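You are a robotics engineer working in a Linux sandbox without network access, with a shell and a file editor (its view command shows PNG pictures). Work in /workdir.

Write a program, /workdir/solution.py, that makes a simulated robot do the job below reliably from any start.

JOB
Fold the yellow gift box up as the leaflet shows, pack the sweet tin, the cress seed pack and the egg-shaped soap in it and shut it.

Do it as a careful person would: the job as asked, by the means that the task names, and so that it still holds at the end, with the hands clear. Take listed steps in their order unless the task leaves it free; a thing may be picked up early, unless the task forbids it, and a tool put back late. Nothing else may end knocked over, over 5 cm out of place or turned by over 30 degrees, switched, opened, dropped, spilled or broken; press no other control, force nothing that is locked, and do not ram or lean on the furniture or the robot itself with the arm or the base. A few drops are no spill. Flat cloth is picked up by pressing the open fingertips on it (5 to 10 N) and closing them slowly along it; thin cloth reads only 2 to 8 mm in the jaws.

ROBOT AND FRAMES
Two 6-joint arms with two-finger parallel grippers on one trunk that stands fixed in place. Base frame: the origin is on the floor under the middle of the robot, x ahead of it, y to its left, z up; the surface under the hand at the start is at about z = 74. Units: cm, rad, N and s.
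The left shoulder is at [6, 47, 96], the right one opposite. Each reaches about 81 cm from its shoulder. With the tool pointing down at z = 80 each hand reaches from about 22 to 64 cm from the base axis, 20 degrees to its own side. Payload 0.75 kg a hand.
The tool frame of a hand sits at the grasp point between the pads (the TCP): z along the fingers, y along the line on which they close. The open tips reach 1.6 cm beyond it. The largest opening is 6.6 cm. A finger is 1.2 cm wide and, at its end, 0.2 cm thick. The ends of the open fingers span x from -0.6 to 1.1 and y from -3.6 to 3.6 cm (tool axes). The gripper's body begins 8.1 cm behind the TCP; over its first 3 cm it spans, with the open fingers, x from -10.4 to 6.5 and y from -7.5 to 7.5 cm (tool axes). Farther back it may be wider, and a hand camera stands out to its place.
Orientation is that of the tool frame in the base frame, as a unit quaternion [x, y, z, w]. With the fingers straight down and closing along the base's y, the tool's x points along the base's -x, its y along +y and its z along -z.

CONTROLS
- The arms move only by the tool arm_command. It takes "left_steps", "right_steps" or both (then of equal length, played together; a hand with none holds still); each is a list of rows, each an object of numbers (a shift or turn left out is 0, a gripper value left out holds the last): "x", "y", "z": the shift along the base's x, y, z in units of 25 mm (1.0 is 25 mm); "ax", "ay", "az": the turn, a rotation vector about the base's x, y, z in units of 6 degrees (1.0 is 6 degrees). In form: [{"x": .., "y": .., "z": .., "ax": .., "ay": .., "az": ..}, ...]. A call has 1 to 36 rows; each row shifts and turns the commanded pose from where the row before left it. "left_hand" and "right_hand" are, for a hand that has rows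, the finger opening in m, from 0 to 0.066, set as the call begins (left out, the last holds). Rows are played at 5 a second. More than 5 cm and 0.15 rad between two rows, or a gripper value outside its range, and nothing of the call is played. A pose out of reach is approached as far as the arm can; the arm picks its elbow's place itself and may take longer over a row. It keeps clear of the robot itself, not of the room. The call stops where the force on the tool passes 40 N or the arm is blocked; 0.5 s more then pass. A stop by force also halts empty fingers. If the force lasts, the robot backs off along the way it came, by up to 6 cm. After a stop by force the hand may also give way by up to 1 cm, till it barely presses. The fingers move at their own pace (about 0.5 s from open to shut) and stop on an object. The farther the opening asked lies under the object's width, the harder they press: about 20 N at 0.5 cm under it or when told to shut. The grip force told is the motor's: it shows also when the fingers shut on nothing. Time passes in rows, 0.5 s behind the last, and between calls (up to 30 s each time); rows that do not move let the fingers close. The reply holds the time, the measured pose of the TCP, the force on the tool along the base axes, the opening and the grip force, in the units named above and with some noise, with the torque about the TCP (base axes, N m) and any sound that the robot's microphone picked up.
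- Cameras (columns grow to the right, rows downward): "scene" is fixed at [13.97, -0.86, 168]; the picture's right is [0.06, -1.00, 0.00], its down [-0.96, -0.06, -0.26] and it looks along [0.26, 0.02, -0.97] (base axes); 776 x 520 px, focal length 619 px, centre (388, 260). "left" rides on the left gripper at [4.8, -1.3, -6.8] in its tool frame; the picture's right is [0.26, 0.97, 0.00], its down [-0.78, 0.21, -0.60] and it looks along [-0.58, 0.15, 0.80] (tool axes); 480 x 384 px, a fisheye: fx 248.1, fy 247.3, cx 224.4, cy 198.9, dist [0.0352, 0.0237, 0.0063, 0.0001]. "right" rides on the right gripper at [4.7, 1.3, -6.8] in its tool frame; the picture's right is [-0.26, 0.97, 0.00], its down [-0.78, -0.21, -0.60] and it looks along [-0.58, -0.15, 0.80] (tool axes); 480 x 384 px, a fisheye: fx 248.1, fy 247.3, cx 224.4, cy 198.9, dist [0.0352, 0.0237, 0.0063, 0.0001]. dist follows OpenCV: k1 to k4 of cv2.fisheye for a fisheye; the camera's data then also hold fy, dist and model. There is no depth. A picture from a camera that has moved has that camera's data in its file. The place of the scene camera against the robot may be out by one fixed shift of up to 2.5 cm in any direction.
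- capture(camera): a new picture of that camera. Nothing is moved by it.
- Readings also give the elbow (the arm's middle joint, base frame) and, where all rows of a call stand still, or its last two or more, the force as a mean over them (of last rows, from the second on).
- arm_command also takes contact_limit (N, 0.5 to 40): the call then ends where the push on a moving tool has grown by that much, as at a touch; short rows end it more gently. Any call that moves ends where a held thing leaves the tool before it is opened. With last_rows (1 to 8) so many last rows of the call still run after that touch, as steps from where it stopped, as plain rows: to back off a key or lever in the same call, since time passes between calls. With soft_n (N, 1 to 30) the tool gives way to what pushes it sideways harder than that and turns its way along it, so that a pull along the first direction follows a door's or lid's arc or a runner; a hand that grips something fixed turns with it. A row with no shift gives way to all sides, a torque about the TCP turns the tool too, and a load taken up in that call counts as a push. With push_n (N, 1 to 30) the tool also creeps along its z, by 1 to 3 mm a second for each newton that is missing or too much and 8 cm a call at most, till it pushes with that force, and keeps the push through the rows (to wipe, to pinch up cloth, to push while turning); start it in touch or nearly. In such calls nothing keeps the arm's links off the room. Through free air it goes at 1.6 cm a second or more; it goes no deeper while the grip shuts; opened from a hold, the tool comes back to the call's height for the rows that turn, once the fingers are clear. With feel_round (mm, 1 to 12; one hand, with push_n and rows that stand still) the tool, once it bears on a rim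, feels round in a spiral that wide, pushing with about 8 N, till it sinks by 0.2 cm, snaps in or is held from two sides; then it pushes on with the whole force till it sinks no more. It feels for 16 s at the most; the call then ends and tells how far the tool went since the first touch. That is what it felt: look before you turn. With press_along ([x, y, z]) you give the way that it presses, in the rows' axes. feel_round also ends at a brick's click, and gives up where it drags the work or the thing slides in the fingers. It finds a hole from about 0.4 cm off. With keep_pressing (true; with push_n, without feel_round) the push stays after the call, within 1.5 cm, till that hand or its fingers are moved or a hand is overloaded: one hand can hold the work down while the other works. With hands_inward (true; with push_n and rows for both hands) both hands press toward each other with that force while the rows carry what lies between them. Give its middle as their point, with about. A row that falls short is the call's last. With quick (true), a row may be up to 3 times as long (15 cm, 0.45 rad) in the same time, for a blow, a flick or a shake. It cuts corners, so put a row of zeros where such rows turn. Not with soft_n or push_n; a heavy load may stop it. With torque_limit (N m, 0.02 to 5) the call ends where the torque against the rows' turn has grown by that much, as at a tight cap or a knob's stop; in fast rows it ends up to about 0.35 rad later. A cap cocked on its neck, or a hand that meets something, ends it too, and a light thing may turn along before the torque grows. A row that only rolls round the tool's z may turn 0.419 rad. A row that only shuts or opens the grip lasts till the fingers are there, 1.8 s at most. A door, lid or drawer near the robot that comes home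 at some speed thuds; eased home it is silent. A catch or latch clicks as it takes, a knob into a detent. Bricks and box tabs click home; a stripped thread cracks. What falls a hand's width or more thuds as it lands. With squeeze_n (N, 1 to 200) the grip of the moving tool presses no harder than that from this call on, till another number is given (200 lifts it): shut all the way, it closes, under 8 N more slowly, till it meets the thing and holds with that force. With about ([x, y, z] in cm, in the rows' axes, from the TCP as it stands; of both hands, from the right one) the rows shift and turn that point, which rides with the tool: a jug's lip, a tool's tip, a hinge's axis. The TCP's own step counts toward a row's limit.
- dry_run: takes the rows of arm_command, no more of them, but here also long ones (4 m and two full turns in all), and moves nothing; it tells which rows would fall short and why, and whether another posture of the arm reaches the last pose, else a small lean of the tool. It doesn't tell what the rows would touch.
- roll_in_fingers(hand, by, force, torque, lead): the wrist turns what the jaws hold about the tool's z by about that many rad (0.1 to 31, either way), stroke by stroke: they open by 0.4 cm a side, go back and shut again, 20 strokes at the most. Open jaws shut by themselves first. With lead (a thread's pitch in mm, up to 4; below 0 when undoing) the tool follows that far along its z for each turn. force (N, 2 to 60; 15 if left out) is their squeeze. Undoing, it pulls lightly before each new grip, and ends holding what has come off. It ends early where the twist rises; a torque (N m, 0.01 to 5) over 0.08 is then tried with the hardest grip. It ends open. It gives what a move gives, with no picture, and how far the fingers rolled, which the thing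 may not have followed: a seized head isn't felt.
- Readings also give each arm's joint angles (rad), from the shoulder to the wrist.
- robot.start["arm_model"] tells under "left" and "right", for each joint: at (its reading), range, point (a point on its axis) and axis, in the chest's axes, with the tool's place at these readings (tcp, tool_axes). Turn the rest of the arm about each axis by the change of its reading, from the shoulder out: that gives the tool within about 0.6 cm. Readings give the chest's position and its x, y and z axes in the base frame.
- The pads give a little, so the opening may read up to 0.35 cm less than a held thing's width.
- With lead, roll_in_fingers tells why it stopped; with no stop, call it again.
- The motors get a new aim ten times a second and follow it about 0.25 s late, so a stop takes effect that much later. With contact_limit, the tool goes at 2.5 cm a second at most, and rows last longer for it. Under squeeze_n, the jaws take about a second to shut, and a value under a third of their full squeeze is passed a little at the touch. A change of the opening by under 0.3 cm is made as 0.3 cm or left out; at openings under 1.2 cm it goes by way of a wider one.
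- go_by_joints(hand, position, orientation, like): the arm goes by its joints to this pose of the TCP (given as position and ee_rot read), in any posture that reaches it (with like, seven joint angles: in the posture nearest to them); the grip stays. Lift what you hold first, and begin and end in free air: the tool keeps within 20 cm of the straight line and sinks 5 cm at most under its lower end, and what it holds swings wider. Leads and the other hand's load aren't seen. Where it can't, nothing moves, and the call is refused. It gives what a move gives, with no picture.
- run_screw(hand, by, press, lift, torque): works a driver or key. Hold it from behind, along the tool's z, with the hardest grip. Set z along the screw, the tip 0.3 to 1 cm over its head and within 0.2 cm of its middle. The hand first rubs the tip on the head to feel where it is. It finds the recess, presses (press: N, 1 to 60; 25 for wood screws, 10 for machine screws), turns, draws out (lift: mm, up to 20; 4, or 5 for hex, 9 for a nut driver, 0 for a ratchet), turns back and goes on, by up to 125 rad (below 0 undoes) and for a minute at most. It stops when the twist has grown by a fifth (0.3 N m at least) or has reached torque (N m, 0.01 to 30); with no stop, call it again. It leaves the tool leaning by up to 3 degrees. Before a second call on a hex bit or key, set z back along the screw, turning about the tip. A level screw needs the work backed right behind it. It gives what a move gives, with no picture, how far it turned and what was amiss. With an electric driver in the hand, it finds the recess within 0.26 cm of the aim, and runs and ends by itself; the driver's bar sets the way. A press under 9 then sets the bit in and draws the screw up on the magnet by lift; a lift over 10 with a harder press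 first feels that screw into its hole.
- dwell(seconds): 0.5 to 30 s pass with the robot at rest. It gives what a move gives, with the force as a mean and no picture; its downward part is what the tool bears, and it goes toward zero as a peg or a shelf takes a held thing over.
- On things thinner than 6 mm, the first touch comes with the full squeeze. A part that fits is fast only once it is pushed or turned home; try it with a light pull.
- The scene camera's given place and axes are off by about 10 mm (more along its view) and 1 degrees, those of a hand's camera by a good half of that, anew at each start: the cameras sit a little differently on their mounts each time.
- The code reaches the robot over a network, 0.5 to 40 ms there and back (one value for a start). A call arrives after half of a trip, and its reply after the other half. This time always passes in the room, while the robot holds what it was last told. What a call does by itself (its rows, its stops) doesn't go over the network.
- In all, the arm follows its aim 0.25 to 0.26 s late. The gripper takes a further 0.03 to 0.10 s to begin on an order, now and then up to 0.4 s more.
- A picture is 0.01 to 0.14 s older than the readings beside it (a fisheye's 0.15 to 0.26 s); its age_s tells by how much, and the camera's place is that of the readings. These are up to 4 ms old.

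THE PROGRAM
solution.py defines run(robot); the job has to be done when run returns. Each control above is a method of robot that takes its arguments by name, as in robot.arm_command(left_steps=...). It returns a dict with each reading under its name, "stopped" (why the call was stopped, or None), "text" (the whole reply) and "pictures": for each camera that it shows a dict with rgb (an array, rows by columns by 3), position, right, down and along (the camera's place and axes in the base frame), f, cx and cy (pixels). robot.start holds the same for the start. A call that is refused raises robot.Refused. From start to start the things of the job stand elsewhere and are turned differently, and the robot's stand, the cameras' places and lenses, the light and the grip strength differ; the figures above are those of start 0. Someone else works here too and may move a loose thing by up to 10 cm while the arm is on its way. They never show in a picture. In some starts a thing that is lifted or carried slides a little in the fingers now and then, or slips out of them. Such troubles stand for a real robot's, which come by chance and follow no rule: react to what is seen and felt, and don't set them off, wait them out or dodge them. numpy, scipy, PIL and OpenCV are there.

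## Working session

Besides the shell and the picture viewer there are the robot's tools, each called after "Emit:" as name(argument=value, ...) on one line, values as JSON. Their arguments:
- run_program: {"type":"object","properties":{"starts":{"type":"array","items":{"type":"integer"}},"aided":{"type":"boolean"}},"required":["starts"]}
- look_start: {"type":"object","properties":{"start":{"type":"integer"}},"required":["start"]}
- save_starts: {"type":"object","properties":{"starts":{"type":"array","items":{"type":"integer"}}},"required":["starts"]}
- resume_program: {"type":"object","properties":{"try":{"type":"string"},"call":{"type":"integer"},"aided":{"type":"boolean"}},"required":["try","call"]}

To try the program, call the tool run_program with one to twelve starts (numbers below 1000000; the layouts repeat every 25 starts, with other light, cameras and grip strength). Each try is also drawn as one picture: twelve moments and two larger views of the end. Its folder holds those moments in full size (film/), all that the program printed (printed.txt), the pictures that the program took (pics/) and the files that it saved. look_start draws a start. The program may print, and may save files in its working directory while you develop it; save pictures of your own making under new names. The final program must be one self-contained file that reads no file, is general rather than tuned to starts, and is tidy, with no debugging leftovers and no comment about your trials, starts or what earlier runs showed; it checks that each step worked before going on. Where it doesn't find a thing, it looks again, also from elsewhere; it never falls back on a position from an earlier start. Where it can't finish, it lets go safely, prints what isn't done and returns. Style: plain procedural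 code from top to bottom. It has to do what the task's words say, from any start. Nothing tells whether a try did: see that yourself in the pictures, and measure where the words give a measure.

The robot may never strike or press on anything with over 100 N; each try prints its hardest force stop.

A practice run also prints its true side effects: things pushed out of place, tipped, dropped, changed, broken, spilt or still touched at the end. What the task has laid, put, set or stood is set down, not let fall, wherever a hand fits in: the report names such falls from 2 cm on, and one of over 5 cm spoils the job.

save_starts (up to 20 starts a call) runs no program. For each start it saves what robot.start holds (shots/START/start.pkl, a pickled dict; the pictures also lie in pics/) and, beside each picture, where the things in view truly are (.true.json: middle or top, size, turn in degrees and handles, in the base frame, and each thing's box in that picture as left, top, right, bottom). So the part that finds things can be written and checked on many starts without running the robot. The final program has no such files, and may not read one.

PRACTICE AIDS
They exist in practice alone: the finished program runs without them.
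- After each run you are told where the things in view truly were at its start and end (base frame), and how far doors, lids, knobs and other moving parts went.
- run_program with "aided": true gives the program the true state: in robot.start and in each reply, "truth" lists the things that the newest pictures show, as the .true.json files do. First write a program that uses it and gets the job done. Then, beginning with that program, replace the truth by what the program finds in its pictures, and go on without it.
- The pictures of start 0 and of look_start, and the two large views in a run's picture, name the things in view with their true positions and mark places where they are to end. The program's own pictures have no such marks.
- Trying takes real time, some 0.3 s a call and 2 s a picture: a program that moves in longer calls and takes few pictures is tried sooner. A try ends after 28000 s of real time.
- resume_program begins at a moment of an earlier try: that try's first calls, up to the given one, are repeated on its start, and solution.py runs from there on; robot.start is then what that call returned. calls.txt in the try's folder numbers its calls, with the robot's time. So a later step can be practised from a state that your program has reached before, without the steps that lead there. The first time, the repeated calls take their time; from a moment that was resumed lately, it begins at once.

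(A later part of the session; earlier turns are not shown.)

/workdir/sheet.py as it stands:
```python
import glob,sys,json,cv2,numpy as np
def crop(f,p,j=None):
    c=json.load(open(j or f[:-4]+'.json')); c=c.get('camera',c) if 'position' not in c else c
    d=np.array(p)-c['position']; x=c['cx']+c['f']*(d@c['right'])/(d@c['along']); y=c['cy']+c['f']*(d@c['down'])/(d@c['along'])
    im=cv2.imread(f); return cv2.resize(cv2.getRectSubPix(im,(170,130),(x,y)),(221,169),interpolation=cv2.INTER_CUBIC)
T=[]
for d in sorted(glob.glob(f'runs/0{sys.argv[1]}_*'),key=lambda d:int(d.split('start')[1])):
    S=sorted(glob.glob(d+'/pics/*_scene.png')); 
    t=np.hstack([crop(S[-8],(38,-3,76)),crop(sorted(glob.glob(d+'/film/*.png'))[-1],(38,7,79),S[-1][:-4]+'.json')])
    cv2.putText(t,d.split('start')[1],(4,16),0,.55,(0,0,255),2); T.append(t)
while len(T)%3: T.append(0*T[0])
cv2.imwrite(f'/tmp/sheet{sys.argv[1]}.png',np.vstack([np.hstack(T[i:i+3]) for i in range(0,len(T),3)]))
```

Emit:
run_program(starts=[30022,31001,32010,33013,34015,35004,36006,37018,38021,39023,40024,41003])

```text
start 30022: the program ran to its end; ended at 877 s after 476 calls; force stops 0; side effects: none; picture: runs/068_start30022/film.png
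truly, at the start (base frame, cm): yellow gift box middle [30.6, -1.0, 74.1], turned -111.0 degrees; sweet tin middle [41.0, 28.1, 74.9], turned 35.0 degrees; yellow gift box inside top [31.0, -1.1, 74.2], turned -111.0 degrees; cress seed pack middle [48.8, 14.4, 74.9], turned 172.0 degrees; egg-shaped soap middle [39.8, -24.1, 74.9], turned 104.0 degrees; yellow gift box left inner wall middle [36.8, 14.7, 74.1], turned to -0.0 degrees (shut 90.0, open 0.0); yellow gift box left wall top middle [35.8, 12.1, 74.1], turned to -0.0 degrees (shut 90.0, open 0.0); yellow gift box left outer wall middle [34.7, 9.5, 74.1], turned to -0.0 degrees (shut 90.0, open 0.0); yellow gift box left front ear middle [27.5, 11.6, 74.1], turned to -0.0 degrees (shut 90.0, open 0.0); yellow gift box right outer wall middle [26.5, -11.4, 74.1], turned to -0.0 degrees (shut 90.0, open 0.0); yellow gift box left back ear middle [41.5, 6.1, 74.1], turned to 0.0 degrees (shut 90.0, open 0.0); yellow gift box right wall top middle [25.5, -14.0, 74.1], turned to -0.0 degrees (shut 90.0, open 0.0); yellow gift box right back ear middle [33.8, -13.5, 74.1], turned to 0.0 degrees (shut 90.0, open 0.0); yellow gift box right front ear middle [19.8, -8.0, 74.1], turned to -0.0 degrees (shut 90.0, open 0.0); yellow gift box right inner wall middle [24.5, -16.6, 74.1], turned to -0.0 degrees (shut 90.0, open 0.0); yellow gift box back wall middle [37.8, -3.8, 74.1], turned to -0.0 degrees (shut 90.0, open 0.0)
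truly, at the end (base frame, cm): yellow gift box middle [38.1, 7.6, 74.1], turned -95.0 degrees; yellow gift box inside top [38.5, 7.5, 74.2], turned -95.0 degrees; yellow gift box left wall top middle [38.8, 15.9, 79.3], turned to 95.0 degrees (shut 90.0, open 0.0); yellow gift box left outer wall middle [38.8, 16.2, 76.7], turned to 89.5 degrees (shut 90.0, open 0.0); yellow gift box left lid wing middle [38.7, 15.3, 77.2], turned to 90.7 degrees (shut 90.0, open 0.0); yellow gift box left inner wall middle [38.8, 15.6, 76.7], turned to 84.2 degrees (shut 90.0, open 0.0); yellow gift box lid middle [38.1, 7.6, 79.1], turned to 91.0 degrees (shut 90.0, open 0.0); yellow gift box front wall middle [33.0, 8.0, 76.7], turned to 89.2 degrees (shut 90.0, open 0.0); yellow gift box tuck flap middle [33.2, 8.0, 76.6], turned to 88.6 degrees (shut 90.0, open 0.0); yellow gift box back wall middle [43.1, 7.2, 76.7], turned to 91.3 degrees (shut 90.0, open 0.0)
truly, parts that move: yellow gift box left inner wall turns from 90 (shut) to 0 (open) degrees: -0 at the start, -0 to 108.2 on the way, 84.2 at the end; yellow gift box left wall top turns from 90 (shut) to 0 (open) degrees: -0 at the start, -0 to 103.3 on the way, 95 at the end; yellow gift box left outer wall turns from 90 (shut) to 0 (open) degrees: -0 at the start, -0 to 90.5 on the way, 89.5 at the end; yellow gift box left front ear turns from 90 (shut) to 0 (open) degrees: -0 at the start, -56.7 to 172 on the way, 89.4 at the end; yellow gift box right outer wall turns from 90 (shut) to 0 (open) degrees: -0 at the start, -0 to 90.5 on the way, 89.5 at the end; yellow gift box left back ear turns from 90 (shut) to 0 (open) degrees: 0 at the start, 0 to 172 on the way, 89.4 at the end; yellow gift box right wall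 top turns from 90 (shut) to 0 (open) degrees: -0 at the start, -0 to 103.1 on the way, 95.5 at the end; yellow gift box right back ear turns from 90 (shut) to 0 (open) degrees: 0 at the start, -6.2 to 172 on the way, 89.4 at the end

start 31001: the program ran to its end; ended at 825 s after 450 calls; force stops 0; side effects: none; picture: runs/068_start31001/film.png
truly, at the start (base frame, cm): yellow gift box middle [29.3, -13.2, 74.1], turned -67.0 degrees; sweet tin middle [35.6, 13.5, 74.9], turned 12.0 degrees; yellow gift box inside top [29.7, -13.0, 74.2], turned -67.0 degrees; cress seed pack middle [32.6, 22.7, 74.9], turned -89.0 degrees; egg-shaped soap middle [43.2, -31.6, 74.9], turned -1.0 degrees; yellow gift box right wall top middle [34.8, -26.1, 74.1], turned to -0.0 degrees (shut 90.0, open 0.0); yellow gift box right inner wall middle [35.8, -28.6, 74.1], turned to -0.0 degrees (shut 90.0, open 0.0); yellow gift box right outer wall middle [33.7, -23.5, 74.1], turned to -0.0 degrees (shut 90.0, open 0.0); yellow gift box right back ear middle [40.3, -20.0, 74.1], turned to 0.0 degrees (shut 90.0, open 0.0); yellow gift box right front ear middle [26.5, -25.8, 74.1], turned to -0.0 degrees (shut 90.0, open 0.0); yellow gift box left lid wing middle [39.8, 1.7, 74.1], turned to 0.0 degrees (shut 90.0, open 0.0); yellow gift box left back ear middle [32.1, -0.5, 74.1], turned to 0.0 degrees (shut 90.0, open 0.0); yellow gift box right lid wing middle [47.3, -16.1, 74.1], turned to 0.0 degrees (shut 90.0, open 0.0); yellow gift box left inner wall middle [22.8, 2.3, 74.1], turned to -0.0 degrees (shut 90.0, open 0.0); yellow gift box left wall top middle [23.8, -0.3, 74.1], turned to -0.0 degrees (shut 90.0, open 0.0); yellow gift box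 back wall middle [36.4, -10.2, 74.1], turned to -0.0 degrees (shut 90.0, open 0.0)
truly, at the end (base frame, cm): yellow gift box inside top [37.9, 7.4, 74.2], turned -95.0 degrees; yellow gift box left wall top middle [38.3, 15.7, 79.3], turned to 94.9 degrees (shut 90.0, open 0.0); yellow gift box left outer wall middle [38.4, 16.0, 76.7], turned to 89.5 degrees (shut 90.0, open 0.0); yellow gift box left lid wing middle [38.2, 15.1, 77.2], turned to 91.0 degrees (shut 90.0, open 0.0); yellow gift box left inner wall middle [38.3, 15.5, 76.7], turned to 84.3 degrees (shut 90.0, open 0.0); yellow gift box lid middle [37.5, 7.4, 79.1], turned to 90.9 degrees (shut 90.0, open 0.0); yellow gift box front wall middle [32.4, 7.9, 76.7], turned to 89.2 degrees (shut 90.0, open 0.0); yellow gift box tuck flap middle [32.6, 7.9, 76.6], turned to 88.6 degrees (shut 90.0, open 0.0); yellow gift box back wall middle [42.6, 6.9, 76.7], turned to 91.3 degrees (shut 90.0, open 0.0)
truly, parts that move: yellow gift box right wall top turns from 90 (shut) to 0 (open) degrees: -0 at the start, -0 to 103.4 on the way, 91.8 at the end; yellow gift box right inner wall turns from 90 (shut) to 0 (open) degrees: -0 at the start, -0 to 106.4 on the way, 87.4 at the end; yellow gift box right outer wall turns from 90 (shut) to 0 (open) degrees: -0 at the start, -0.2 to 90.5 on the way, 89.5 at the end; yellow gift box right back ear turns from 90 (shut) to 0 (open) degrees: 0 at the start, -7.2 to 172 on the way, 89.5 at the end; yellow gift box right front ear turns from 90 (shut) to 0 (open) degrees: -0 at the start, -72.6 to 172 on the way, 89.4 at the end; yellow gift box left lid wing turns from 90 (shut) to 0 (open) degrees: 0 at the start, 0 to 172 on the way, 91 at the end; yellow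 gift box left back ear turns from 90 (shut) to 0 (open) degrees: 0 at the start, 0 to 172 on the way, 89.4 at the end; yellow gift box right lid wing turns from 90 (shut) to 0 (open) degrees: 0 at the start, 0 to 172 on the way, 91 at the end

start 32010: the program ran to its end; ended at 909 s after 485 calls; force stops 0; side effects: none; picture: runs/068_start32010/film.png
truly, at the start (base frame, cm): yellow gift box middle [24.3, 8.6, 74.1], turned -98.0 degrees; sweet tin middle [38.8, 30.8, 74.9], turned -180.0 degrees; yellow gift box inside top [24.7, 8.6, 74.2], turned -98.0 degrees; cress seed pack middle [48.5, 22.4, 74.9], turned -132.0 degrees; egg-shaped soap middle [44.7, -17.7, 74.9], turned -87.0 degrees; yellow gift box right back ear middle [30.3, -2.8, 74.1], turned to 0.0 degrees (shut 90.0, open 0.0); yellow gift box right outer wall middle [22.8, -2.5, 74.1], turned to -0.0 degrees (shut 90.0, open 0.0); yellow gift box right wall top middle [22.4, -5.3, 74.1], turned to -0.0 degrees (shut 90.0, open 0.0); yellow gift box back wall middle [31.9, 7.6, 74.1], turned to -0.0 degrees (shut 90.0, open 0.0); yellow gift box left back ear middle [33.1, 18.1, 74.1], turned to 0.0 degrees (shut 90.0, open 0.0); yellow gift box left lid wing middle [40.9, 16.2, 74.1], turned to 0.0 degrees (shut 90.0, open 0.0); yellow gift box right inner wall middle [22.0, -8.0, 74.1], turned to -0.0 degrees (shut 90.0, open 0.0); yellow gift box right lid wing middle [38.3, -3.0, 74.1], turned to 0.0 degrees (shut 90.0, open 0.0); yellow gift box left inner wall middle [26.5, 25.3, 74.1], turned to -0.0 degrees (shut 90.0, open 0.0); yellow gift box left wall top middle [26.1, 22.5, 74.1], turned to -0.0 degrees (shut 90.0, open 0.0); yellow gift box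 lid middle [39.4, 6.6, 74.1], turned to -0.0 degrees (shut 90.0, open 0.0)
truly, at the end (base frame, cm): yellow gift box middle [38.9, 6.5, 74.1], turned -96.0 degrees; yellow gift box inside top [39.3, 6.4, 74.2], turned -96.0 degrees; yellow gift box left wall top middle [39.8, 14.8, 79.3], turned to 87.4 degrees (shut 90.0, open 0.0); yellow gift box left outer wall middle [39.8, 15.0, 76.7], turned to 89.5 degrees (shut 90.0, open 0.0); yellow gift box left inner wall middle [39.8, 14.5, 76.8], turned to 91.8 degrees (shut 90.0, open 0.0); yellow gift box lid middle [38.9, 6.5, 79.1], turned to 91.1 degrees (shut 90.0, open 0.0); yellow gift box front wall middle [33.8, 7.0, 76.7], turned to 89.3 degrees (shut 90.0, open 0.0); yellow gift box tuck flap middle [34.0, 7.0, 76.6], turned to 88.5 degrees (shut 90.0, open 0.0); yellow gift box back wall middle [43.9, 5.9, 76.7], turned to 91.2 degrees (shut 90.0, open 0.0)
truly, parts that move: yellow gift box right back ear turns from 90 (shut) to 0 (open) degrees: 0 at the start, -6.2 to 172 on the way, 89.4 at the end; yellow gift box right outer wall turns from 90 (shut) to 0 (open) degrees: -0 at the start, -1.8 to 90.5 on the way, 89.5 at the end; yellow gift box right wall top turns from 90 (shut) to 0 (open) degrees: -0 at the start, -0 to 103.2 on the way, 95.1 at the end; yellow gift box back wall turns from 90 (shut) to 0 (open) degrees: -0 at the start, -0 to 92.1 on the way, 91.2 at the end; yellow gift box left back ear turns from 90 (shut) to 0 (open) degrees: 0 at the start, 0 to 172.1 on the way, 89.4 at the end; yellow gift box left lid wing turns from 90 (shut) to 0 (open) degrees: 0 at the start, 0 to 172 on the way, 90.5 at the end; yellow gift box right inner wall turns from 90 (shut) to 0 (open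) degrees: -0 at the start, -0 to 106.8 on the way, 84.1 at the end; yellow gift box right lid wing turns from 90 (shut) to 0 (open) degrees: 0 at the start, 0 to 172 on the way, 92.4 at the end

start 33013: the program ran to its end; ended at 867 s after 459 calls; force stops 0; side effects: none; picture: runs/068_start33013/film.png
truly, at the start (base frame, cm): yellow gift box middle [40.2, -9.5, 74.1], turned -64.0 degrees; sweet tin middle [40.4, 20.3, 74.9], turned 137.0 degrees; yellow gift box inside top [40.5, -9.4, 74.2], turned -64.0 degrees; cress seed pack middle [31.3, 17.4, 74.9], turned -10.0 degrees; egg-shaped soap middle [61.6, -29.0, 74.9], turned 120.0 degrees; yellow gift box left inner wall middle [32.8, 5.5, 74.1], turned to -0.0 degrees (shut 90.0, open 0.0); yellow gift box left front ear middle [28.8, -3.4, 74.1], turned to -0.0 degrees (shut 90.0, open 0.0); yellow gift box front wall middle [33.3, -12.9, 74.1], turned to 0.0 degrees (shut 90.0, open 0.0); yellow gift box left wall top middle [34.0, 3.1, 74.1], turned to -0.0 degrees (shut 90.0, open 0.0); yellow gift box left outer wall middle [35.2, 0.5, 74.1], turned to -0.0 degrees (shut 90.0, open 0.0); yellow gift box left back ear middle [42.3, 3.2, 74.1], turned to 0.0 degrees (shut 90.0, open 0.0); yellow gift box right front ear middle [38.0, -22.3, 74.1], turned to -0.0 degrees (shut 90.0, open 0.0); yellow gift box left lid wing middle [49.8, 5.9, 74.1], turned to 0.0 degrees (shut 90.0, open 0.0); yellow gift box right outer wall middle [45.1, -19.6, 74.1], turned to -0.0 degrees (shut 90.0, open 0.0); yellow gift box back wall middle [47.1, -6.2, 74.1], turned to -0.0 degrees (shut 90.0, open 0.0); yellow gift box right wall top middle [46.3, -22.1, 74.1], turned to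 -0.0 degrees (shut 90.0, open 0.0)
truly, at the end (base frame, cm): yellow gift box inside top [38.4, 6.4, 74.2], turned -96.0 degrees; yellow gift box left wall top middle [38.9, 14.7, 79.3], turned to 87.3 degrees (shut 90.0, open 0.0); yellow gift box left outer wall middle [38.9, 15.0, 76.7], turned to 89.5 degrees (shut 90.0, open 0.0); yellow gift box left inner wall middle [38.8, 14.5, 76.8], turned to 91.9 degrees (shut 90.0, open 0.0); yellow gift box lid middle [37.9, 6.4, 79.1], turned to 90.5 degrees (shut 90.0, open 0.0); yellow gift box front wall middle [32.9, 7.0, 76.7], turned to 89.0 degrees (shut 90.0, open 0.0); yellow gift box tuck flap middle [33.0, 6.9, 76.7], turned to 89.0 degrees (shut 90.0, open 0.0); yellow gift box back wall middle [43.0, 5.9, 76.7], turned to 91.4 degrees (shut 90.0, open 0.0)
truly, parts that move: yellow gift box left inner wall turns from 90 (shut) to 0 (open) degrees: -0 at the start, -0 to 107.1 on the way, 91.9 at the end; yellow gift box left front ear turns from 90 (shut) to 0 (open) degrees: -0 at the start, -72.9 to 172 on the way, 89.4 at the end; yellow gift box front wall turns from 90 (shut) to 0 (open) degrees: 0 at the start, 0 to 165.1 on the way, 89 at the end; yellow gift box left wall top turns from 90 (shut) to 0 (open) degrees: -0 at the start, -0 to 103.4 on the way, 87.3 at the end; yellow gift box left outer wall turns from 90 (shut) to 0 (open) degrees: -0 at the start, -0 to 90.5 on the way, 89.5 at the end; yellow gift box left back ear turns from 90 (shut) to 0 (open) degrees: 0 at the start, 0 to 172 on the way, 89.4 at the end; yellow gift box right front ear turns from 90 (shut) to 0 (open) degrees: -0 at the start, -72.9 to 172 on the way, 89.4 at the end; yellow gift box left lid wing turns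 from 90 (shut) to 0 (open) degrees: 0 at the start, 0 to 172 on the way, 91 at the end

start 34015: the program ran to its end; ended at 879 s after 483 calls; force stops 0; side effects: none; picture: runs/068_start34015/film.png
truly, at the start (base frame, cm): yellow gift box middle [35.8, -3.4, 74.1], turned -89.0 degrees; sweet tin middle [44.0, 24.6, 74.9], turned 118.0 degrees; yellow gift box inside top [36.2, -3.4, 74.2], turned -89.0 degrees; cress seed pack middle [55.8, 22.8, 74.9], turned -39.0 degrees; egg-shaped soap middle [47.0, -27.7, 74.9], turned 1.0 degrees; yellow gift box left inner wall middle [35.5, 13.4, 74.1], turned to -0.0 degrees (shut 90.0, open 0.0); yellow gift box left wall top middle [35.5, 10.7, 74.1], turned to -0.0 degrees (shut 90.0, open 0.0); yellow gift box left outer wall middle [35.6, 7.8, 74.1], turned to -0.0 degrees (shut 90.0, open 0.0); yellow gift box left back ear middle [43.1, 7.3, 74.1], turned to 0.0 degrees (shut 90.0, open 0.0); yellow gift box left front ear middle [28.1, 7.0, 74.1], turned to -0.0 degrees (shut 90.0, open 0.0); yellow gift box front wall middle [28.2, -3.5, 74.1], turned to 0.0 degrees (shut 90.0, open 0.0); yellow gift box right front ear middle [28.5, -14.1, 74.1], turned to -0.0 degrees (shut 90.0, open 0.0); yellow gift box left lid wing middle [51.1, 6.6, 74.1], turned to 0.0 degrees (shut 90.0, open 0.0); yellow gift box right outer wall middle [36.1, -14.6, 74.1], turned to -0.0 degrees (shut 90.0, open 0.0); yellow gift box right wall top middle [36.1, -17.4, 74.1], turned to -0.0 degrees (shut 90.0, open 0.0); yellow gift box right inner wall middle [36.2, -20.1, 74.1], turned to -0.0 degrees (shut 90.0, open 0.0)
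truly, at the end (base frame, cm): yellow gift box inside top [37.8, 6.4, 74.2], turned -96.0 degrees; yellow gift box left wall top middle [38.3, 14.8, 79.3], turned to 89.0 degrees (shut 90.0, open 0.0); yellow gift box left outer wall middle [38.3, 15.0, 76.7], turned to 89.5 degrees (shut 90.0, open 0.0); yellow gift box left lid wing middle [38.1, 14.2, 77.2], turned to 91.0 degrees (shut 90.0, open 0.0); yellow gift box left inner wall middle [38.3, 14.5, 76.8], turned to 90.2 degrees (shut 90.0, open 0.0); yellow gift box lid middle [37.4, 6.5, 79.1], turned to 90.7 degrees (shut 90.0, open 0.0); yellow gift box front wall middle [32.3, 7.0, 76.7], turned to 89.1 degrees (shut 90.0, open 0.0); yellow gift box tuck flap middle [32.5, 7.0, 76.6], turned to 88.8 degrees (shut 90.0, open 0.0); yellow gift box back wall middle [42.4, 6.0, 76.7], turned to 91.4 degrees (shut 90.0, open 0.0)
truly, parts that move: yellow gift box left inner wall turns from 90 (shut) to 0 (open) degrees: -0 at the start, -0 to 106.9 on the way, 90.2 at the end; yellow gift box left wall top turns from 90 (shut) to 0 (open) degrees: -0 at the start, -0 to 103.6 on the way, 89 at the end; yellow gift box left outer wall turns from 90 (shut) to 0 (open) degrees: -0 at the start, -0 to 90.5 on the way, 89.5 at the end; yellow gift box left back ear turns from 90 (shut) to 0 (open) degrees: 0 at the start, 0 to 172 on the way, 89.4 at the end; yellow gift box left front ear turns from 90 (shut) to 0 (open) degrees: -0 at the start, -76.1 to 172 on the way, 89.4 at the end; yellow gift box front wall turns from 90 (shut) to 0 (open) degrees: 0 at the start, 0 to 166 on the way, 89.1 at the end; yellow gift box right front ear turns from 90 (shut) to 0 (open) degrees: -0 at the start, -76.1 to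 172 on the way, 89.4 at the end; yellow gift box left lid wing turns from 90 (shut) to 0 (open) degrees: 0 at the start, 0 to 172 on the way, 91 at the end

start 35004: the program ran to its end; ended at 868 s after 469 calls; force stops 0; side effects: none; picture: runs/068_start35004/film.png
truly, at the start (base frame, cm): yellow gift box middle [36.5, 2.5, 74.1], turned -95.0 degrees; sweet tin middle [57.5, 12.4, 75.1], turned 88.0 degrees; yellow gift box inside top [36.9, 2.5, 74.2], turned -95.0 degrees; cress seed pack middle [33.0, 27.1, 74.9], turned 175.0 degrees; egg-shaped soap middle [40.4, -23.4, 74.9], turned 108.0 degrees; yellow gift box left wall top middle [37.6, 16.5, 74.1], turned to 0.0 degrees (shut 90.0, open 0.0); yellow gift box left inner wall middle [37.9, 19.2, 74.1], turned to 0.0 degrees (shut 90.0, open 0.0); yellow gift box left outer wall middle [37.4, 13.7, 74.1], turned to 0.0 degrees (shut 90.0, open 0.0); yellow gift box left front ear middle [29.8, 13.6, 74.1], turned to -0.0 degrees (shut 90.0, open 0.0); yellow gift box left back ear middle [44.9, 12.4, 74.1], turned to 0.0 degrees (shut 90.0, open 0.0); yellow gift box left lid wing middle [52.7, 10.9, 74.1], turned to -0.0 degrees (shut 90.0, open 0.0); yellow gift box front wall middle [28.9, 3.1, 74.1], turned to -0.0 degrees (shut 90.0, open 0.0); yellow gift box back wall middle [44.2, 1.9, 74.1], turned to -0.0 degrees (shut 90.0, open 0.0); yellow gift box right wall top middle [35.4, -11.5, 74.1], turned to -0.0 degrees (shut 90.0, open 0.0); yellow gift box right inner wall middle [35.1, -14.2, 74.1], turned to -0.0 degrees (shut 90.0, open 0.0); yellow gift box right outer wall middle [35.6, -8.7, 74.1], turned to -0.0 degrees (shut 90.0, open 0.0)
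truly, at the end (base frame, cm): yellow gift box middle [37.0, 7.3, 74.1], turned -94.0 degrees; yellow gift box inside top [37.4, 7.3, 74.2], turned -94.0 degrees; yellow gift box left wall top middle [37.7, 15.7, 79.3], turned to 86.9 degrees (shut 90.0, open 0.0); yellow gift box left outer wall middle [37.7, 15.9, 76.7], turned to 89.5 degrees (shut 90.0, open 0.0); yellow gift box left inner wall middle [37.7, 15.4, 76.8], turned to 92.3 degrees (shut 90.0, open 0.0); yellow gift box lid middle [37.0, 7.3, 79.1], turned to 90.8 degrees (shut 90.0, open 0.0); yellow gift box front wall middle [31.9, 7.7, 76.7], turned to 89.1 degrees (shut 90.0, open 0.0); yellow gift box tuck flap middle [32.1, 7.7, 76.6], turned to 88.7 degrees (shut 90.0, open 0.0); yellow gift box back wall middle [42.1, 7.0, 76.7], turned to 91.4 degrees (shut 90.0, open 0.0)
truly, parts that move: yellow gift box left wall top turns from 90 (shut) to 0 (open) degrees: 0 at the start, 0 to 103.2 on the way, 86.9 at the end; yellow gift box left inner wall turns from 90 (shut) to 0 (open) degrees: 0 at the start, 0 to 107.8 on the way, 92.3 at the end; yellow gift box left outer wall turns from 90 (shut) to 0 (open) degrees: 0 at the start, 0 to 90.5 on the way, 89.5 at the end; yellow gift box left front ear turns from 90 (shut) to 0 (open) degrees: -0 at the start, -70.5 to 172 on the way, 89.4 at the end; yellow gift box left back ear turns from 90 (shut) to 0 (open) degrees: 0 at the start, 0 to 172 on the way, 89.4 at the end; yellow gift box left lid wing turns from 90 (shut) to 0 (open) degrees: -0 at the start, -0 to 172 on the way, 93.9 at the end; yellow gift box front wall turns from 90 (shut) to 0 (open) degrees: -0 at the start, -0 to 164.6 on the way, 89.1 at the end; yellow gift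 box back wall turns from 90 (shut) to 0 (open) degrees: -0 at the start, -0 to 92.2 on the way, 91.4 at the end

start 36006: the program ran to its end; ended at 836 s after 452 calls; force stops 0; side effects: none; picture: runs/068_start36006/film.png
truly, at the start (base frame, cm): yellow gift box middle [34.4, 0.9, 74.1], turned -111.0 degrees; sweet tin middle [43.0, 28.5, 74.9], turned -25.0 degrees; yellow gift box inside top [34.8, 0.8, 74.2], turned -111.0 degrees; cress seed pack middle [28.2, 26.5, 74.9], turned 125.0 degrees; egg-shaped soap middle [57.8, -23.5, 74.9], turned 62.0 degrees; yellow gift box right wall top middle [29.4, -12.2, 74.1], turned to -0.0 degrees (shut 90.0, open 0.0); yellow gift box right outer wall middle [30.4, -9.5, 74.1], turned to -0.0 degrees (shut 90.0, open 0.0); yellow gift box right back ear middle [37.6, -11.6, 74.1], turned to 0.0 degrees (shut 90.0, open 0.0); yellow gift box right inner wall middle [28.4, -14.8, 74.1], turned to -0.0 degrees (shut 90.0, open 0.0); yellow gift box right front ear middle [23.6, -6.2, 74.1], turned to -0.0 degrees (shut 90.0, open 0.0); yellow gift box right lid wing middle [45.3, -13.7, 74.1], turned to 0.0 degrees (shut 90.0, open 0.0); yellow gift box back wall middle [41.6, -1.9, 74.1], turned to -0.0 degrees (shut 90.0, open 0.0); yellow gift box front wall middle [27.3, 3.7, 74.1], turned to 0.0 degrees (shut 90.0, open 0.0); yellow gift box lid middle [48.7, -4.6, 74.1], turned to -0.0 degrees (shut 90.0, open 0.0); yellow gift box left inner wall middle [40.5, 16.6, 74.1], turned to -0.0 degrees (shut 90.0, open 0.0); yellow gift box tuck flap middle [55.5, -7.2, 74.1], turned to -0.0 degrees (shut 90.0, open 0.0)
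truly, at the end (base frame, cm): yellow gift box inside top [38.1, 7.5, 74.2], turned -95.0 degrees; yellow gift box left wall top middle [38.4, 15.8, 79.3], turned to 87.9 degrees (shut 90.0, open 0.0); yellow gift box left outer wall middle [38.4, 16.1, 76.7], turned to 89.5 degrees (shut 90.0, open 0.0); yellow gift box left inner wall middle [38.4, 15.6, 76.8], turned to 91.3 degrees (shut 90.0, open 0.0); yellow gift box lid middle [37.7, 7.5, 79.1], turned to 90.9 degrees (shut 90.0, open 0.0); yellow gift box front wall middle [32.6, 7.9, 76.7], turned to 89.1 degrees (shut 90.0, open 0.0); yellow gift box tuck flap middle [32.8, 7.9, 76.6], turned to 88.6 degrees (shut 90.0, open 0.0); yellow gift box back wall middle [42.7, 7.1, 76.7], turned to 91.3 degrees (shut 90.0, open 0.0)
truly, parts that move: yellow gift box right wall top turns from 90 (shut) to 0 (open) degrees: -0 at the start, -0 to 103.4 on the way, 90.4 at the end; yellow gift box right outer wall turns from 90 (shut) to 0 (open) degrees: -0 at the start, -0 to 90.5 on the way, 89.5 at the end; yellow gift box right back ear turns from 90 (shut) to 0 (open) degrees: 0 at the start, -6.4 to 172 on the way, 89.5 at the end; yellow gift box right inner wall turns from 90 (shut) to 0 (open) degrees: -0 at the start, -0 to 104.8 on the way, 88.8 at the end; yellow gift box right front ear turns from 90 (shut) to 0 (open) degrees: -0 at the start, -48.1 to 172 on the way, 89.4 at the end; yellow gift box right lid wing turns from 90 (shut) to 0 (open) degrees: 0 at the start, 0 to 172 on the way, 92 at the end; yellow gift box back wall turns from 90 (shut) to 0 (open) degrees: -0 at the start, -0.1 to 91.8 on the way, 91.3 at the end; yellow gift box front wall turns from 90 (shut) to 0 (open) degrees: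 0 at the start, 0 to 157.8 on the way, 89.1 at the end

start 37018: the program ran to its end; ended at 955 s after 502 calls; force stops 0; side effects: none; picture: runs/068_start37018/film.png
truly, at the start (base frame, cm): yellow gift box middle [34.2, 3.6, 74.1], turned -114.0 degrees; sweet tin middle [28.2, 33.2, 74.9], turned -82.0 degrees; yellow gift box inside top [34.6, 3.5, 74.2], turned -114.0 degrees; cress seed pack middle [56.5, 22.8, 74.9], turned 136.0 degrees; egg-shaped soap middle [56.4, -12.2, 75.0], turned -152.0 degrees; yellow gift box right outer wall middle [29.7, -6.6, 74.1], turned to 0.0 degrees (shut 90.0, open 0.0); yellow gift box right wall top middle [28.6, -9.2, 74.1], turned to 0.0 degrees (shut 90.0, open 0.0); yellow gift box right front ear middle [23.1, -3.0, 74.1], turned to -0.0 degrees (shut 90.0, open 0.0); yellow gift box right inner wall middle [27.5, -11.8, 74.1], turned to 0.0 degrees (shut 90.0, open 0.0); yellow gift box right back ear middle [36.9, -9.1, 74.1], turned to 0.0 degrees (shut 90.0, open 0.0); yellow gift box front wall middle [27.2, 6.7, 74.1], turned to -0.0 degrees (shut 90.0, open 0.0); yellow gift box back wall middle [41.3, 0.5, 74.1], turned to -0.0 degrees (shut 90.0, open 0.0); yellow gift box right lid wing middle [44.5, -11.4, 74.1], turned to 0.0 degrees (shut 90.0, open 0.0); yellow gift box left inner wall middle [40.9, 19.0, 74.1], turned to -0.0 degrees (shut 90.0, open 0.0); yellow gift box left wall top middle [39.8, 16.5, 74.1], turned to -0.0 degrees (shut 90.0, open 0.0); yellow gift box lid middle [48.2, -2.5, 74.1], turned to -0.0 degrees (shut 90.0, open 0.0)
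truly, at the end (base frame, cm): yellow gift box middle [37.4, 7.2, 74.1], turned -96.0 degrees; yellow gift box inside top [37.8, 7.1, 74.2], turned -96.0 degrees; yellow gift box left wall top middle [38.2, 15.5, 79.3], turned to 87.0 degrees (shut 90.0, open 0.0); yellow gift box left outer wall middle [38.3, 15.7, 76.7], turned to 89.5 degrees (shut 90.0, open 0.0); yellow gift box left inner wall middle [38.2, 15.2, 76.8], turned to 92.2 degrees (shut 90.0, open 0.0); yellow gift box lid middle [37.4, 7.2, 79.1], turned to 90.7 degrees (shut 90.0, open 0.0); yellow gift box front wall middle [32.3, 7.7, 76.7], turned to 89.1 degrees (shut 90.0, open 0.0); yellow gift box tuck flap middle [32.5, 7.6, 76.6], turned to 88.9 degrees (shut 90.0, open 0.0); yellow gift box back wall middle [42.4, 6.7, 76.7], turned to 91.4 degrees (shut 90.0, open 0.0)
truly, parts that move: yellow gift box right outer wall turns from 90 (shut) to 0 (open) degrees: 0 at the start, -3.3 to 90.5 on the way, 89.5 at the end; yellow gift box right wall top turns from 90 (shut) to 0 (open) degrees: 0 at the start, 0 to 103.3 on the way, 93.4 at the end; yellow gift box right front ear turns from 90 (shut) to 0 (open) degrees: -0 at the start, -73.2 to 172 on the way, 89.4 at the end; yellow gift box right inner wall turns from 90 (shut) to 0 (open) degrees: 0 at the start, 0 to 105.3 on the way, 85.8 at the end; yellow gift box right back ear turns from 90 (shut) to 0 (open) degrees: 0 at the start, -7 to 172 on the way, 89.5 at the end; yellow gift box front wall turns from 90 (shut) to 0 (open) degrees: -0 at the start, -0 to 165.2 on the way, 89.1 at the end; yellow gift box back wall turns from 90 (shut) to 0 (open) degrees: -0 at the start, -0 to 92.8 on the way, 91.4 at the end; yellow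 gift box right lid wing turns from 90 (shut) to 0 (open) degrees: 0 at the start, 0 to 172 on the way, 92.5 at the end

start 38021: the program ran to its end; ended at 876 s after 487 calls; force stops 0; side effects: none; picture: runs/068_start38021/film.png
truly, at the start (base frame, cm): yellow gift box middle [34.7, 10.4, 74.1], turned -109.0 degrees; sweet tin middle [41.0, 25.4, 75.1], turned -23.0 degrees; yellow gift box inside top [35.1, 10.3, 74.2], turned -109.0 degrees; cress seed pack middle [62.3, 13.9, 74.9], turned 121.0 degrees; egg-shaped soap middle [52.5, -23.2, 74.9], turned 179.0 degrees; yellow gift box left wall top middle [39.2, 23.7, 74.1], turned to 0.0 degrees (shut 90.0, open 0.0); yellow gift box left inner wall middle [40.1, 26.3, 74.1], turned to 0.0 degrees (shut 90.0, open 0.0); yellow gift box left back ear middle [45.2, 18.0, 74.1], turned to 0.0 degrees (shut 90.0, open 0.0); yellow gift box left outer wall middle [38.3, 21.0, 74.1], turned to -0.0 degrees (shut 90.0, open 0.0); yellow gift box left lid wing middle [52.4, 14.6, 74.1], turned to 0.0 degrees (shut 90.0, open 0.0); yellow gift box left front ear middle [31.0, 22.9, 74.1], turned to -0.0 degrees (shut 90.0, open 0.0); yellow gift box back wall middle [42.0, 8.0, 74.1], turned to -0.0 degrees (shut 90.0, open 0.0); yellow gift box right inner wall middle [29.3, -5.4, 74.1], turned to -0.0 degrees (shut 90.0, open 0.0); yellow gift box right wall top middle [30.2, -2.8, 74.1], turned to -0.0 degrees (shut 90.0, open 0.0); yellow gift box right back ear middle [38.4, -2.0, 74.1], turned to 0.0 degrees (shut 90.0, open 0.0); yellow gift box right outer wall middle [31.1, -0.1, 74.1], turned to -0.0 degrees (shut 90.0, open 0.0)
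truly, at the end (base frame, cm): yellow gift box inside top [37.4, 6.8, 74.2], turned -96.0 degrees; yellow gift box left wall top middle [37.9, 15.2, 79.3], turned to 88.8 degrees (shut 90.0, open 0.0); yellow gift box left outer wall middle [37.9, 15.4, 76.7], turned to 89.5 degrees (shut 90.0, open 0.0); yellow gift box left inner wall middle [37.9, 14.9, 76.8], turned to 90.4 degrees (shut 90.0, open 0.0); yellow gift box lid middle [37.0, 6.9, 79.1], turned to 90.7 degrees (shut 90.0, open 0.0); yellow gift box front wall middle [31.9, 7.4, 76.7], turned to 89.1 degrees (shut 90.0, open 0.0); yellow gift box tuck flap middle [32.1, 7.4, 76.6], turned to 88.8 degrees (shut 90.0, open 0.0); yellow gift box back wall middle [42.0, 6.3, 76.7], turned to 91.4 degrees (shut 90.0, open 0.0)
truly, parts that move: yellow gift box left wall top turns from 90 (shut) to 0 (open) degrees: 0 at the start, -0.1 to 103.5 on the way, 88.8 at the end; yellow gift box left inner wall turns from 90 (shut) to 0 (open) degrees: 0 at the start, 0 to 106 on the way, 90.4 at the end; yellow gift box left back ear turns from 90 (shut) to 0 (open) degrees: 0 at the start, 0 to 172 on the way, 89.4 at the end; yellow gift box left outer wall turns from 90 (shut) to 0 (open) degrees: -0 at the start, -0 to 90.5 on the way, 89.5 at the end; yellow gift box left lid wing turns from 90 (shut) to 0 (open) degrees: 0 at the start, 0 to 172 on the way, 91.8 at the end; yellow gift box left front ear turns from 90 (shut) to 0 (open) degrees: -0 at the start, -73.7 to 172 on the way, 89.4 at the end; yellow gift box back wall turns from 90 (shut) to 0 (open) degrees: -0 at the start, -0.1 to 92.2 on the way, 91.4 at the end; yellow gift box right inner wall turns from 90 (shut) to 0 (open) degrees: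 -0 at the start, -0 to 107.1 on the way, 88.7 at the end

start 39023: the program ran to its end; ended at 864 s after 472 calls; force stops 0; side effects: none; picture: runs/068_start39023/film.png
truly, at the start (base frame, cm): yellow gift box middle [30.8, -9.7, 74.1], turned -106.0 degrees; sweet tin middle [27.4, 20.5, 74.9], turned 145.0 degrees; yellow gift box inside top [31.2, -9.8, 74.2], turned -106.0 degrees; cress seed pack middle [36.0, 22.0, 74.9], turned -175.0 degrees; egg-shaped soap middle [38.0, -38.2, 74.9], turned -75.0 degrees; yellow gift box right back ear middle [35.1, -22.0, 74.1], turned to 0.0 degrees (shut 90.0, open 0.0); yellow gift box back wall middle [38.2, -11.9, 74.1], turned to -0.0 degrees (shut 90.0, open 0.0); yellow gift box right lid wing middle [42.9, -23.3, 74.1], turned to 0.0 degrees (shut 90.0, open 0.0); yellow gift box lid middle [45.5, -14.0, 74.1], turned to -0.0 degrees (shut 90.0, open 0.0); yellow gift box right outer wall middle [27.6, -20.5, 74.1], turned to -0.0 degrees (shut 90.0, open 0.0); yellow gift box right wall top middle [26.9, -23.2, 74.1], turned to -0.0 degrees (shut 90.0, open 0.0); yellow gift box left inner wall middle [35.5, 6.4, 74.1], turned to -0.0 degrees (shut 90.0, open 0.0); yellow gift box left wall top middle [34.7, 3.7, 74.1], turned to -0.0 degrees (shut 90.0, open 0.0); yellow gift box right inner wall middle [26.1, -25.8, 74.1], turned to -0.0 degrees (shut 90.0, open 0.0); yellow gift box left outer wall middle [33.9, 1.0, 74.1], turned to -0.0 degrees (shut 90.0, open 0.0); yellow gift box tuck flap middle [52.4, -16.1, 74.1], turned to -0.0 degrees (shut 90.0, open 0.0)
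truly, at the end (base frame, cm): yellow gift box middle [37.3, 7.6, 74.1], turned -94.0 degrees; yellow gift box inside top [37.7, 7.6, 74.2], turned -94.0 degrees; yellow gift box left wall top middle [37.8, 15.9, 79.3], turned to 95.2 degrees (shut 90.0, open 0.0); yellow gift box left outer wall middle [37.9, 16.2, 76.7], turned to 89.5 degrees (shut 90.0, open 0.0); yellow gift box left lid wing middle [37.7, 15.3, 77.2], turned to 91.1 degrees (shut 90.0, open 0.0); yellow gift box left inner wall middle [37.8, 15.6, 76.7], turned to 84.0 degrees (shut 90.0, open 0.0); yellow gift box lid middle [37.3, 7.6, 79.1], turned to 90.7 degrees (shut 90.0, open 0.0); yellow gift box front wall middle [32.1, 7.9, 76.7], turned to 89.0 degrees (shut 90.0, open 0.0); yellow gift box tuck flap middle [32.3, 7.9, 76.6], turned to 88.8 degrees (shut 90.0, open 0.0); yellow gift box back wall middle [42.3, 7.2, 76.7], turned to 91.4 degrees (shut 90.0, open 0.0)
truly, parts that move: yellow gift box right back ear turns from 90 (shut) to 0 (open) degrees: 0 at the start, -7 to 172.1 on the way, 89.4 at the end; yellow gift box back wall turns from 90 (shut) to 0 (open) degrees: -0 at the start, -0 to 93.2 on the way, 91.4 at the end; yellow gift box right lid wing turns from 90 (shut) to 0 (open) degrees: 0 at the start, 0 to 172 on the way, 92.2 at the end; yellow gift box lid turns from 90 (shut) to 0 (open) degrees: -0 at the start, -0.2 to 91 on the way, 90.7 at the end; yellow gift box right outer wall turns from 90 (shut) to 0 (open) degrees: -0 at the start, -0 to 90.6 on the way, 89.5 at the end; yellow gift box right wall top turns from 90 (shut) to 0 (open) degrees: -0 at the start, -0.1 to 103 on the way, 94.5 at the end; yellow gift box left inner wall turns from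 90 (shut) to 0 (open) degrees: -0 at the start, -0 to 106.4 on the way, 84 at the end; yellow gift box left wall top turns from 90 (shut) to 0 (open) degrees: -0 at the start, -0 to 103.8 on the way, 95.2 at the end

start 40024: the program ran to its end; ended at 830 s after 452 calls; force stops 0; side effects: none; picture: runs/068_start40024/film.png
truly, at the start (base frame, cm): yellow gift box middle [34.4, -8.1, 74.1], turned -98.0 degrees; sweet tin middle [26.8, 13.1, 74.9], turned 146.0 degrees; yellow gift box inside top [34.8, -8.2, 74.2], turned -98.0 degrees; cress seed pack middle [55.0, 7.9, 74.9], turned -71.0 degrees; egg-shaped soap middle [40.4, -34.8, 74.9], turned -67.0 degrees; yellow gift box left wall top middle [36.3, 5.8, 74.1], turned to -0.0 degrees (shut 90.0, open 0.0); yellow gift box left inner wall middle [36.7, 8.5, 74.1], turned to -0.0 degrees (shut 90.0, open 0.0); yellow gift box left outer wall middle [36.0, 3.0, 74.1], turned to -0.0 degrees (shut 90.0, open 0.0); yellow gift box left front ear middle [28.4, 3.4, 74.1], turned to -0.0 degrees (shut 90.0, open 0.0); yellow gift box left back ear middle [43.3, 1.3, 74.1], turned to 0.0 degrees (shut 90.0, open 0.0); yellow gift box right back ear middle [40.5, -19.6, 74.1], turned to 0.0 degrees (shut 90.0, open 0.0); yellow gift box right lid wing middle [48.4, -19.8, 74.1], turned to 0.0 degrees (shut 90.0, open 0.0); yellow gift box right inner wall middle [32.2, -24.8, 74.1], turned to -0.0 degrees (shut 90.0, open 0.0); yellow gift box right wall top middle [32.5, -22.0, 74.1], turned to -0.0 degrees (shut 90.0, open 0.0); yellow gift box right outer wall middle [32.9, -19.2, 74.1], turned to -0.0 degrees (shut 90.0, open 0.0); yellow gift box front wall middle [26.8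, -7.1, 74.1], turned to 0.0 degrees (shut 90.0, open 0.0)
truly, at the end (base frame, cm): yellow gift box inside top [37.9, 7.4, 74.2], turned -95.0 degrees; yellow gift box left wall top middle [38.3, 15.7, 79.3], turned to 87.0 degrees (shut 90.0, open 0.0); yellow gift box left outer wall middle [38.3, 16.0, 76.7], turned to 89.5 degrees (shut 90.0, open 0.0); yellow gift box left inner wall middle [38.3, 15.4, 76.8], turned to 92.1 degrees (shut 90.0, open 0.0); yellow gift box lid middle [37.5, 7.4, 79.1], turned to 90.6 degrees (shut 90.0, open 0.0); yellow gift box front wall middle [32.4, 7.9, 76.7], turned to 89.0 degrees (shut 90.0, open 0.0); yellow gift box tuck flap middle [32.6, 7.8, 76.6], turned to 88.9 degrees (shut 90.0, open 0.0); yellow gift box back wall middle [42.5, 6.9, 76.7], turned to 91.4 degrees (shut 90.0, open 0.0)
truly, parts that move: yellow gift box left wall top turns from 90 (shut) to 0 (open) degrees: -0 at the start, -0.1 to 103 on the way, 87 at the end; yellow gift box left inner wall turns from 90 (shut) to 0 (open) degrees: -0 at the start, -0 to 107.2 on the way, 92.1 at the end; yellow gift box left outer wall turns from 90 (shut) to 0 (open) degrees: -0 at the start, -0 to 90.5 on the way, 89.5 at the end; yellow gift box left front ear turns from 90 (shut) to 0 (open) degrees: -0 at the start, -71.1 to 172 on the way, 89.5 at the end; yellow gift box left back ear turns from 90 (shut) to 0 (open) degrees: 0 at the start, 0 to 172 on the way, 89.4 at the end; yellow gift box right back ear turns from 90 (shut) to 0 (open) degrees: 0 at the start, -5.4 to 172 on the way, 89.4 at the end; yellow gift box right lid wing turns from 90 (shut) to 0 (open) degrees: 0 at the start, 0 to 172 on the way, 90.4 at the end; yellow gift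 box right inner wall turns from 90 (shut) to 0 (open) degrees: -0 at the start, -0 to 106 on the way, 88.7 at the end

start 41003: the program ran to its end; ended at 855 s after 469 calls; force stops 0; side effects: none; picture: runs/068_start41003/film.png
truly, at the start (base frame, cm): yellow gift box middle [36.8, 3.4, 74.1], turned -74.0 degrees; sweet tin middle [30.5, 25.8, 74.9], turned -1.0 degrees; yellow gift box inside top [37.1, 3.5, 74.2], turned -74.0 degrees; cress seed pack middle [45.8, 24.7, 74.9], turned -149.0 degrees; egg-shaped soap middle [54.6, -20.3, 74.9], turned -89.0 degrees; yellow gift box left inner wall middle [32.2, 19.5, 74.1], turned to -0.0 degrees (shut 90.0, open 0.0); yellow gift box left wall top middle [33.0, 16.9, 74.1], turned to -0.0 degrees (shut 90.0, open 0.0); yellow gift box left back ear middle [41.2, 15.5, 74.1], turned to 0.0 degrees (shut 90.0, open 0.0); yellow gift box left outer wall middle [33.7, 14.1, 74.1], turned to -0.0 degrees (shut 90.0, open 0.0); yellow gift box right front ear middle [32.3, -8.8, 74.1], turned to -0.0 degrees (shut 90.0, open 0.0); yellow gift box left lid wing middle [49.0, 16.8, 74.1], turned to 0.0 degrees (shut 90.0, open 0.0); yellow gift box right outer wall middle [39.8, -7.4, 74.1], turned to -0.0 degrees (shut 90.0, open 0.0); yellow gift box right wall top middle [40.5, -10.2, 74.1], turned to -0.0 degrees (shut 90.0, open 0.0); yellow gift box left front ear middle [26.7, 11.5, 74.1], turned to -0.0 degrees (shut 90.0, open 0.0); yellow gift box right inner wall middle [41.3, -12.8, 74.1], turned to -0.0 degrees (shut 90.0, open 0.0); yellow gift box back wall middle [44.2, 5.4, 74.1], turned to -0.0 degrees (shut 90.0, open 0.0)
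truly, at the end (base frame, cm): yellow gift box inside top [37.9, 7.1, 74.2], turned -94.0 degrees; yellow gift box left wall top middle [38.1, 15.5, 79.3], turned to 94.2 degrees (shut 90.0, open 0.0); yellow gift box left outer wall middle [38.1, 15.7, 76.7], turned to 89.5 degrees (shut 90.0, open 0.0); yellow gift box left lid wing middle [38.0, 14.8, 77.2], turned to 90.9 degrees (shut 90.0, open 0.0); yellow gift box left inner wall middle [38.1, 15.2, 76.7], turned to 85.0 degrees (shut 90.0, open 0.0); yellow gift box lid middle [37.4, 7.1, 79.1], turned to 90.6 degrees (shut 90.0, open 0.0); yellow gift box front wall middle [32.3, 7.5, 76.7], turned to 89.0 degrees (shut 90.0, open 0.0); yellow gift box back wall middle [42.5, 6.7, 76.7], turned to 91.4 degrees (shut 90.0, open 0.0)
truly, parts that move: yellow gift box left inner wall turns from 90 (shut) to 0 (open) degrees: -0 at the start, -0 to 108.2 on the way, 85 at the end; yellow gift box left wall top turns from 90 (shut) to 0 (open) degrees: -0 at the start, -0 to 103.2 on the way, 94.2 at the end; yellow gift box left back ear turns from 90 (shut) to 0 (open) degrees: 0 at the start, 0 to 172.1 on the way, 89.4 at the end; yellow gift box left outer wall turns from 90 (shut) to 0 (open) degrees: -0 at the start, -0 to 90.5 on the way, 89.5 at the end; yellow gift box right front ear turns from 90 (shut) to 0 (open) degrees: -0 at the start, -74 to 172 on the way, 89.4 at the end; yellow gift box left lid wing turns from 90 (shut) to 0 (open) degrees: 0 at the start, 0 to 172 on the way, 90.9 at the end; yellow gift box right outer wall turns from 90 (shut) to 0 (open) degrees: -0 at the start, -0 to 90.5 on the way, 89.5 at the end; yellow gift box right wall top turns from 90 (shut) to 0 (open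) degrees: -0 at the start, -0 to 103.3 on the way, 94.3 at the end
```

```bash
cd /workdir; echo "printed:"; cat runs/068_*/printed.txt; echo "slips:"; grep -c "left the tool" runs/068_*/calls.txt | tr '\n' ' '; head -c 300 runs/068_start30022/calls.txt; python sheet.py 68; cmp solution.py solution_v2.py && cmp solution.py runs/068_start30022/solution.py && echo same
```

```text
printed:
slips:
runs/068_start30022/calls.txt:0 runs/068_start31001/calls.txt:0 runs/068_start32010/calls.txt:0 runs/068_start33013/calls.txt:0 runs/068_start34015/calls.txt:0 runs/068_start35004/calls.txt:0 runs/068_start36006/calls.txt:0 runs/068_start37018/calls.txt:0 runs/068_start38021/calls.txt:0 runs/068_start39023/calls.txt:0 runs/068_start40024/calls.txt:0 runs/068_start41003/calls.txt:0 1 2.2 s arm_command
2 5.3 s arm_command
3 5.4 s capture
4 13.8 s arm_command
5 16.0 s arm_command
6 16.0 s capture
7 19.8 s arm_command
8 19.8 s capture
9 25.8 s arm_command
10 25.9 s capture
11 30.8 s arm_command
12 30.9 s capture
13 38.6 s arm_command
14 40.0 s arm_command
15 40.0 s capture
16 47.same
```

View /tmp/sheet68.png

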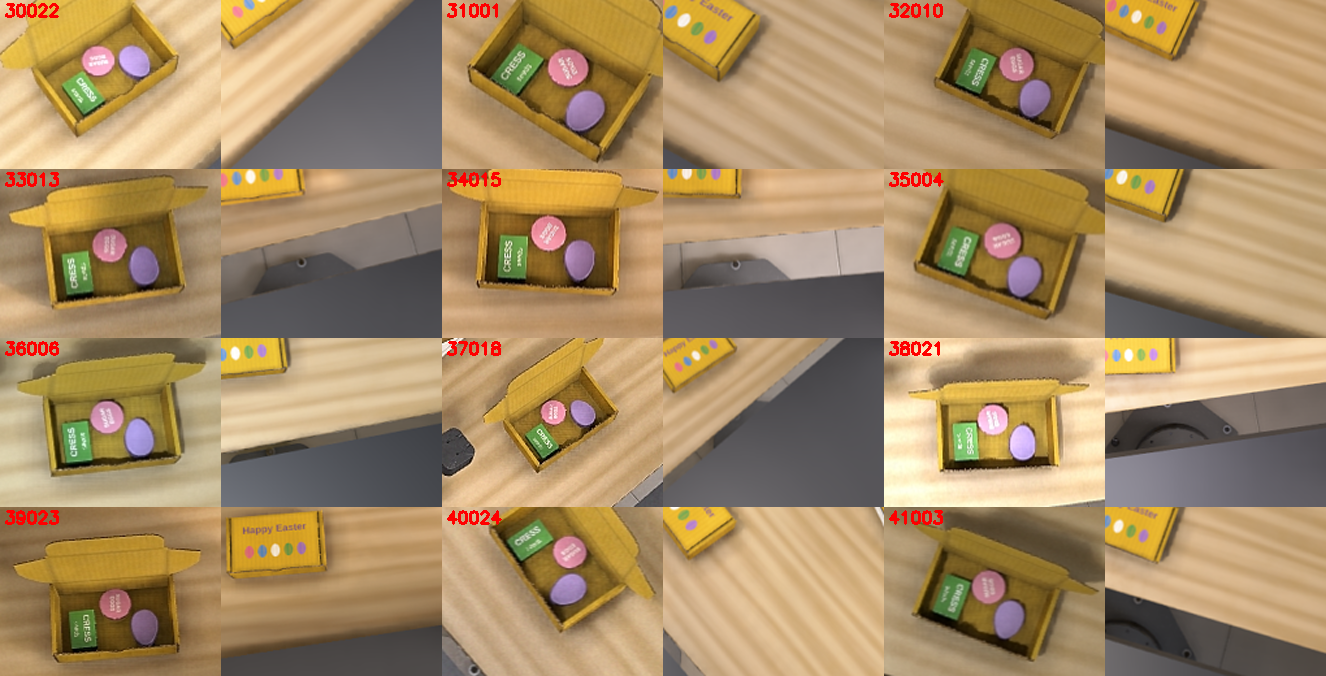

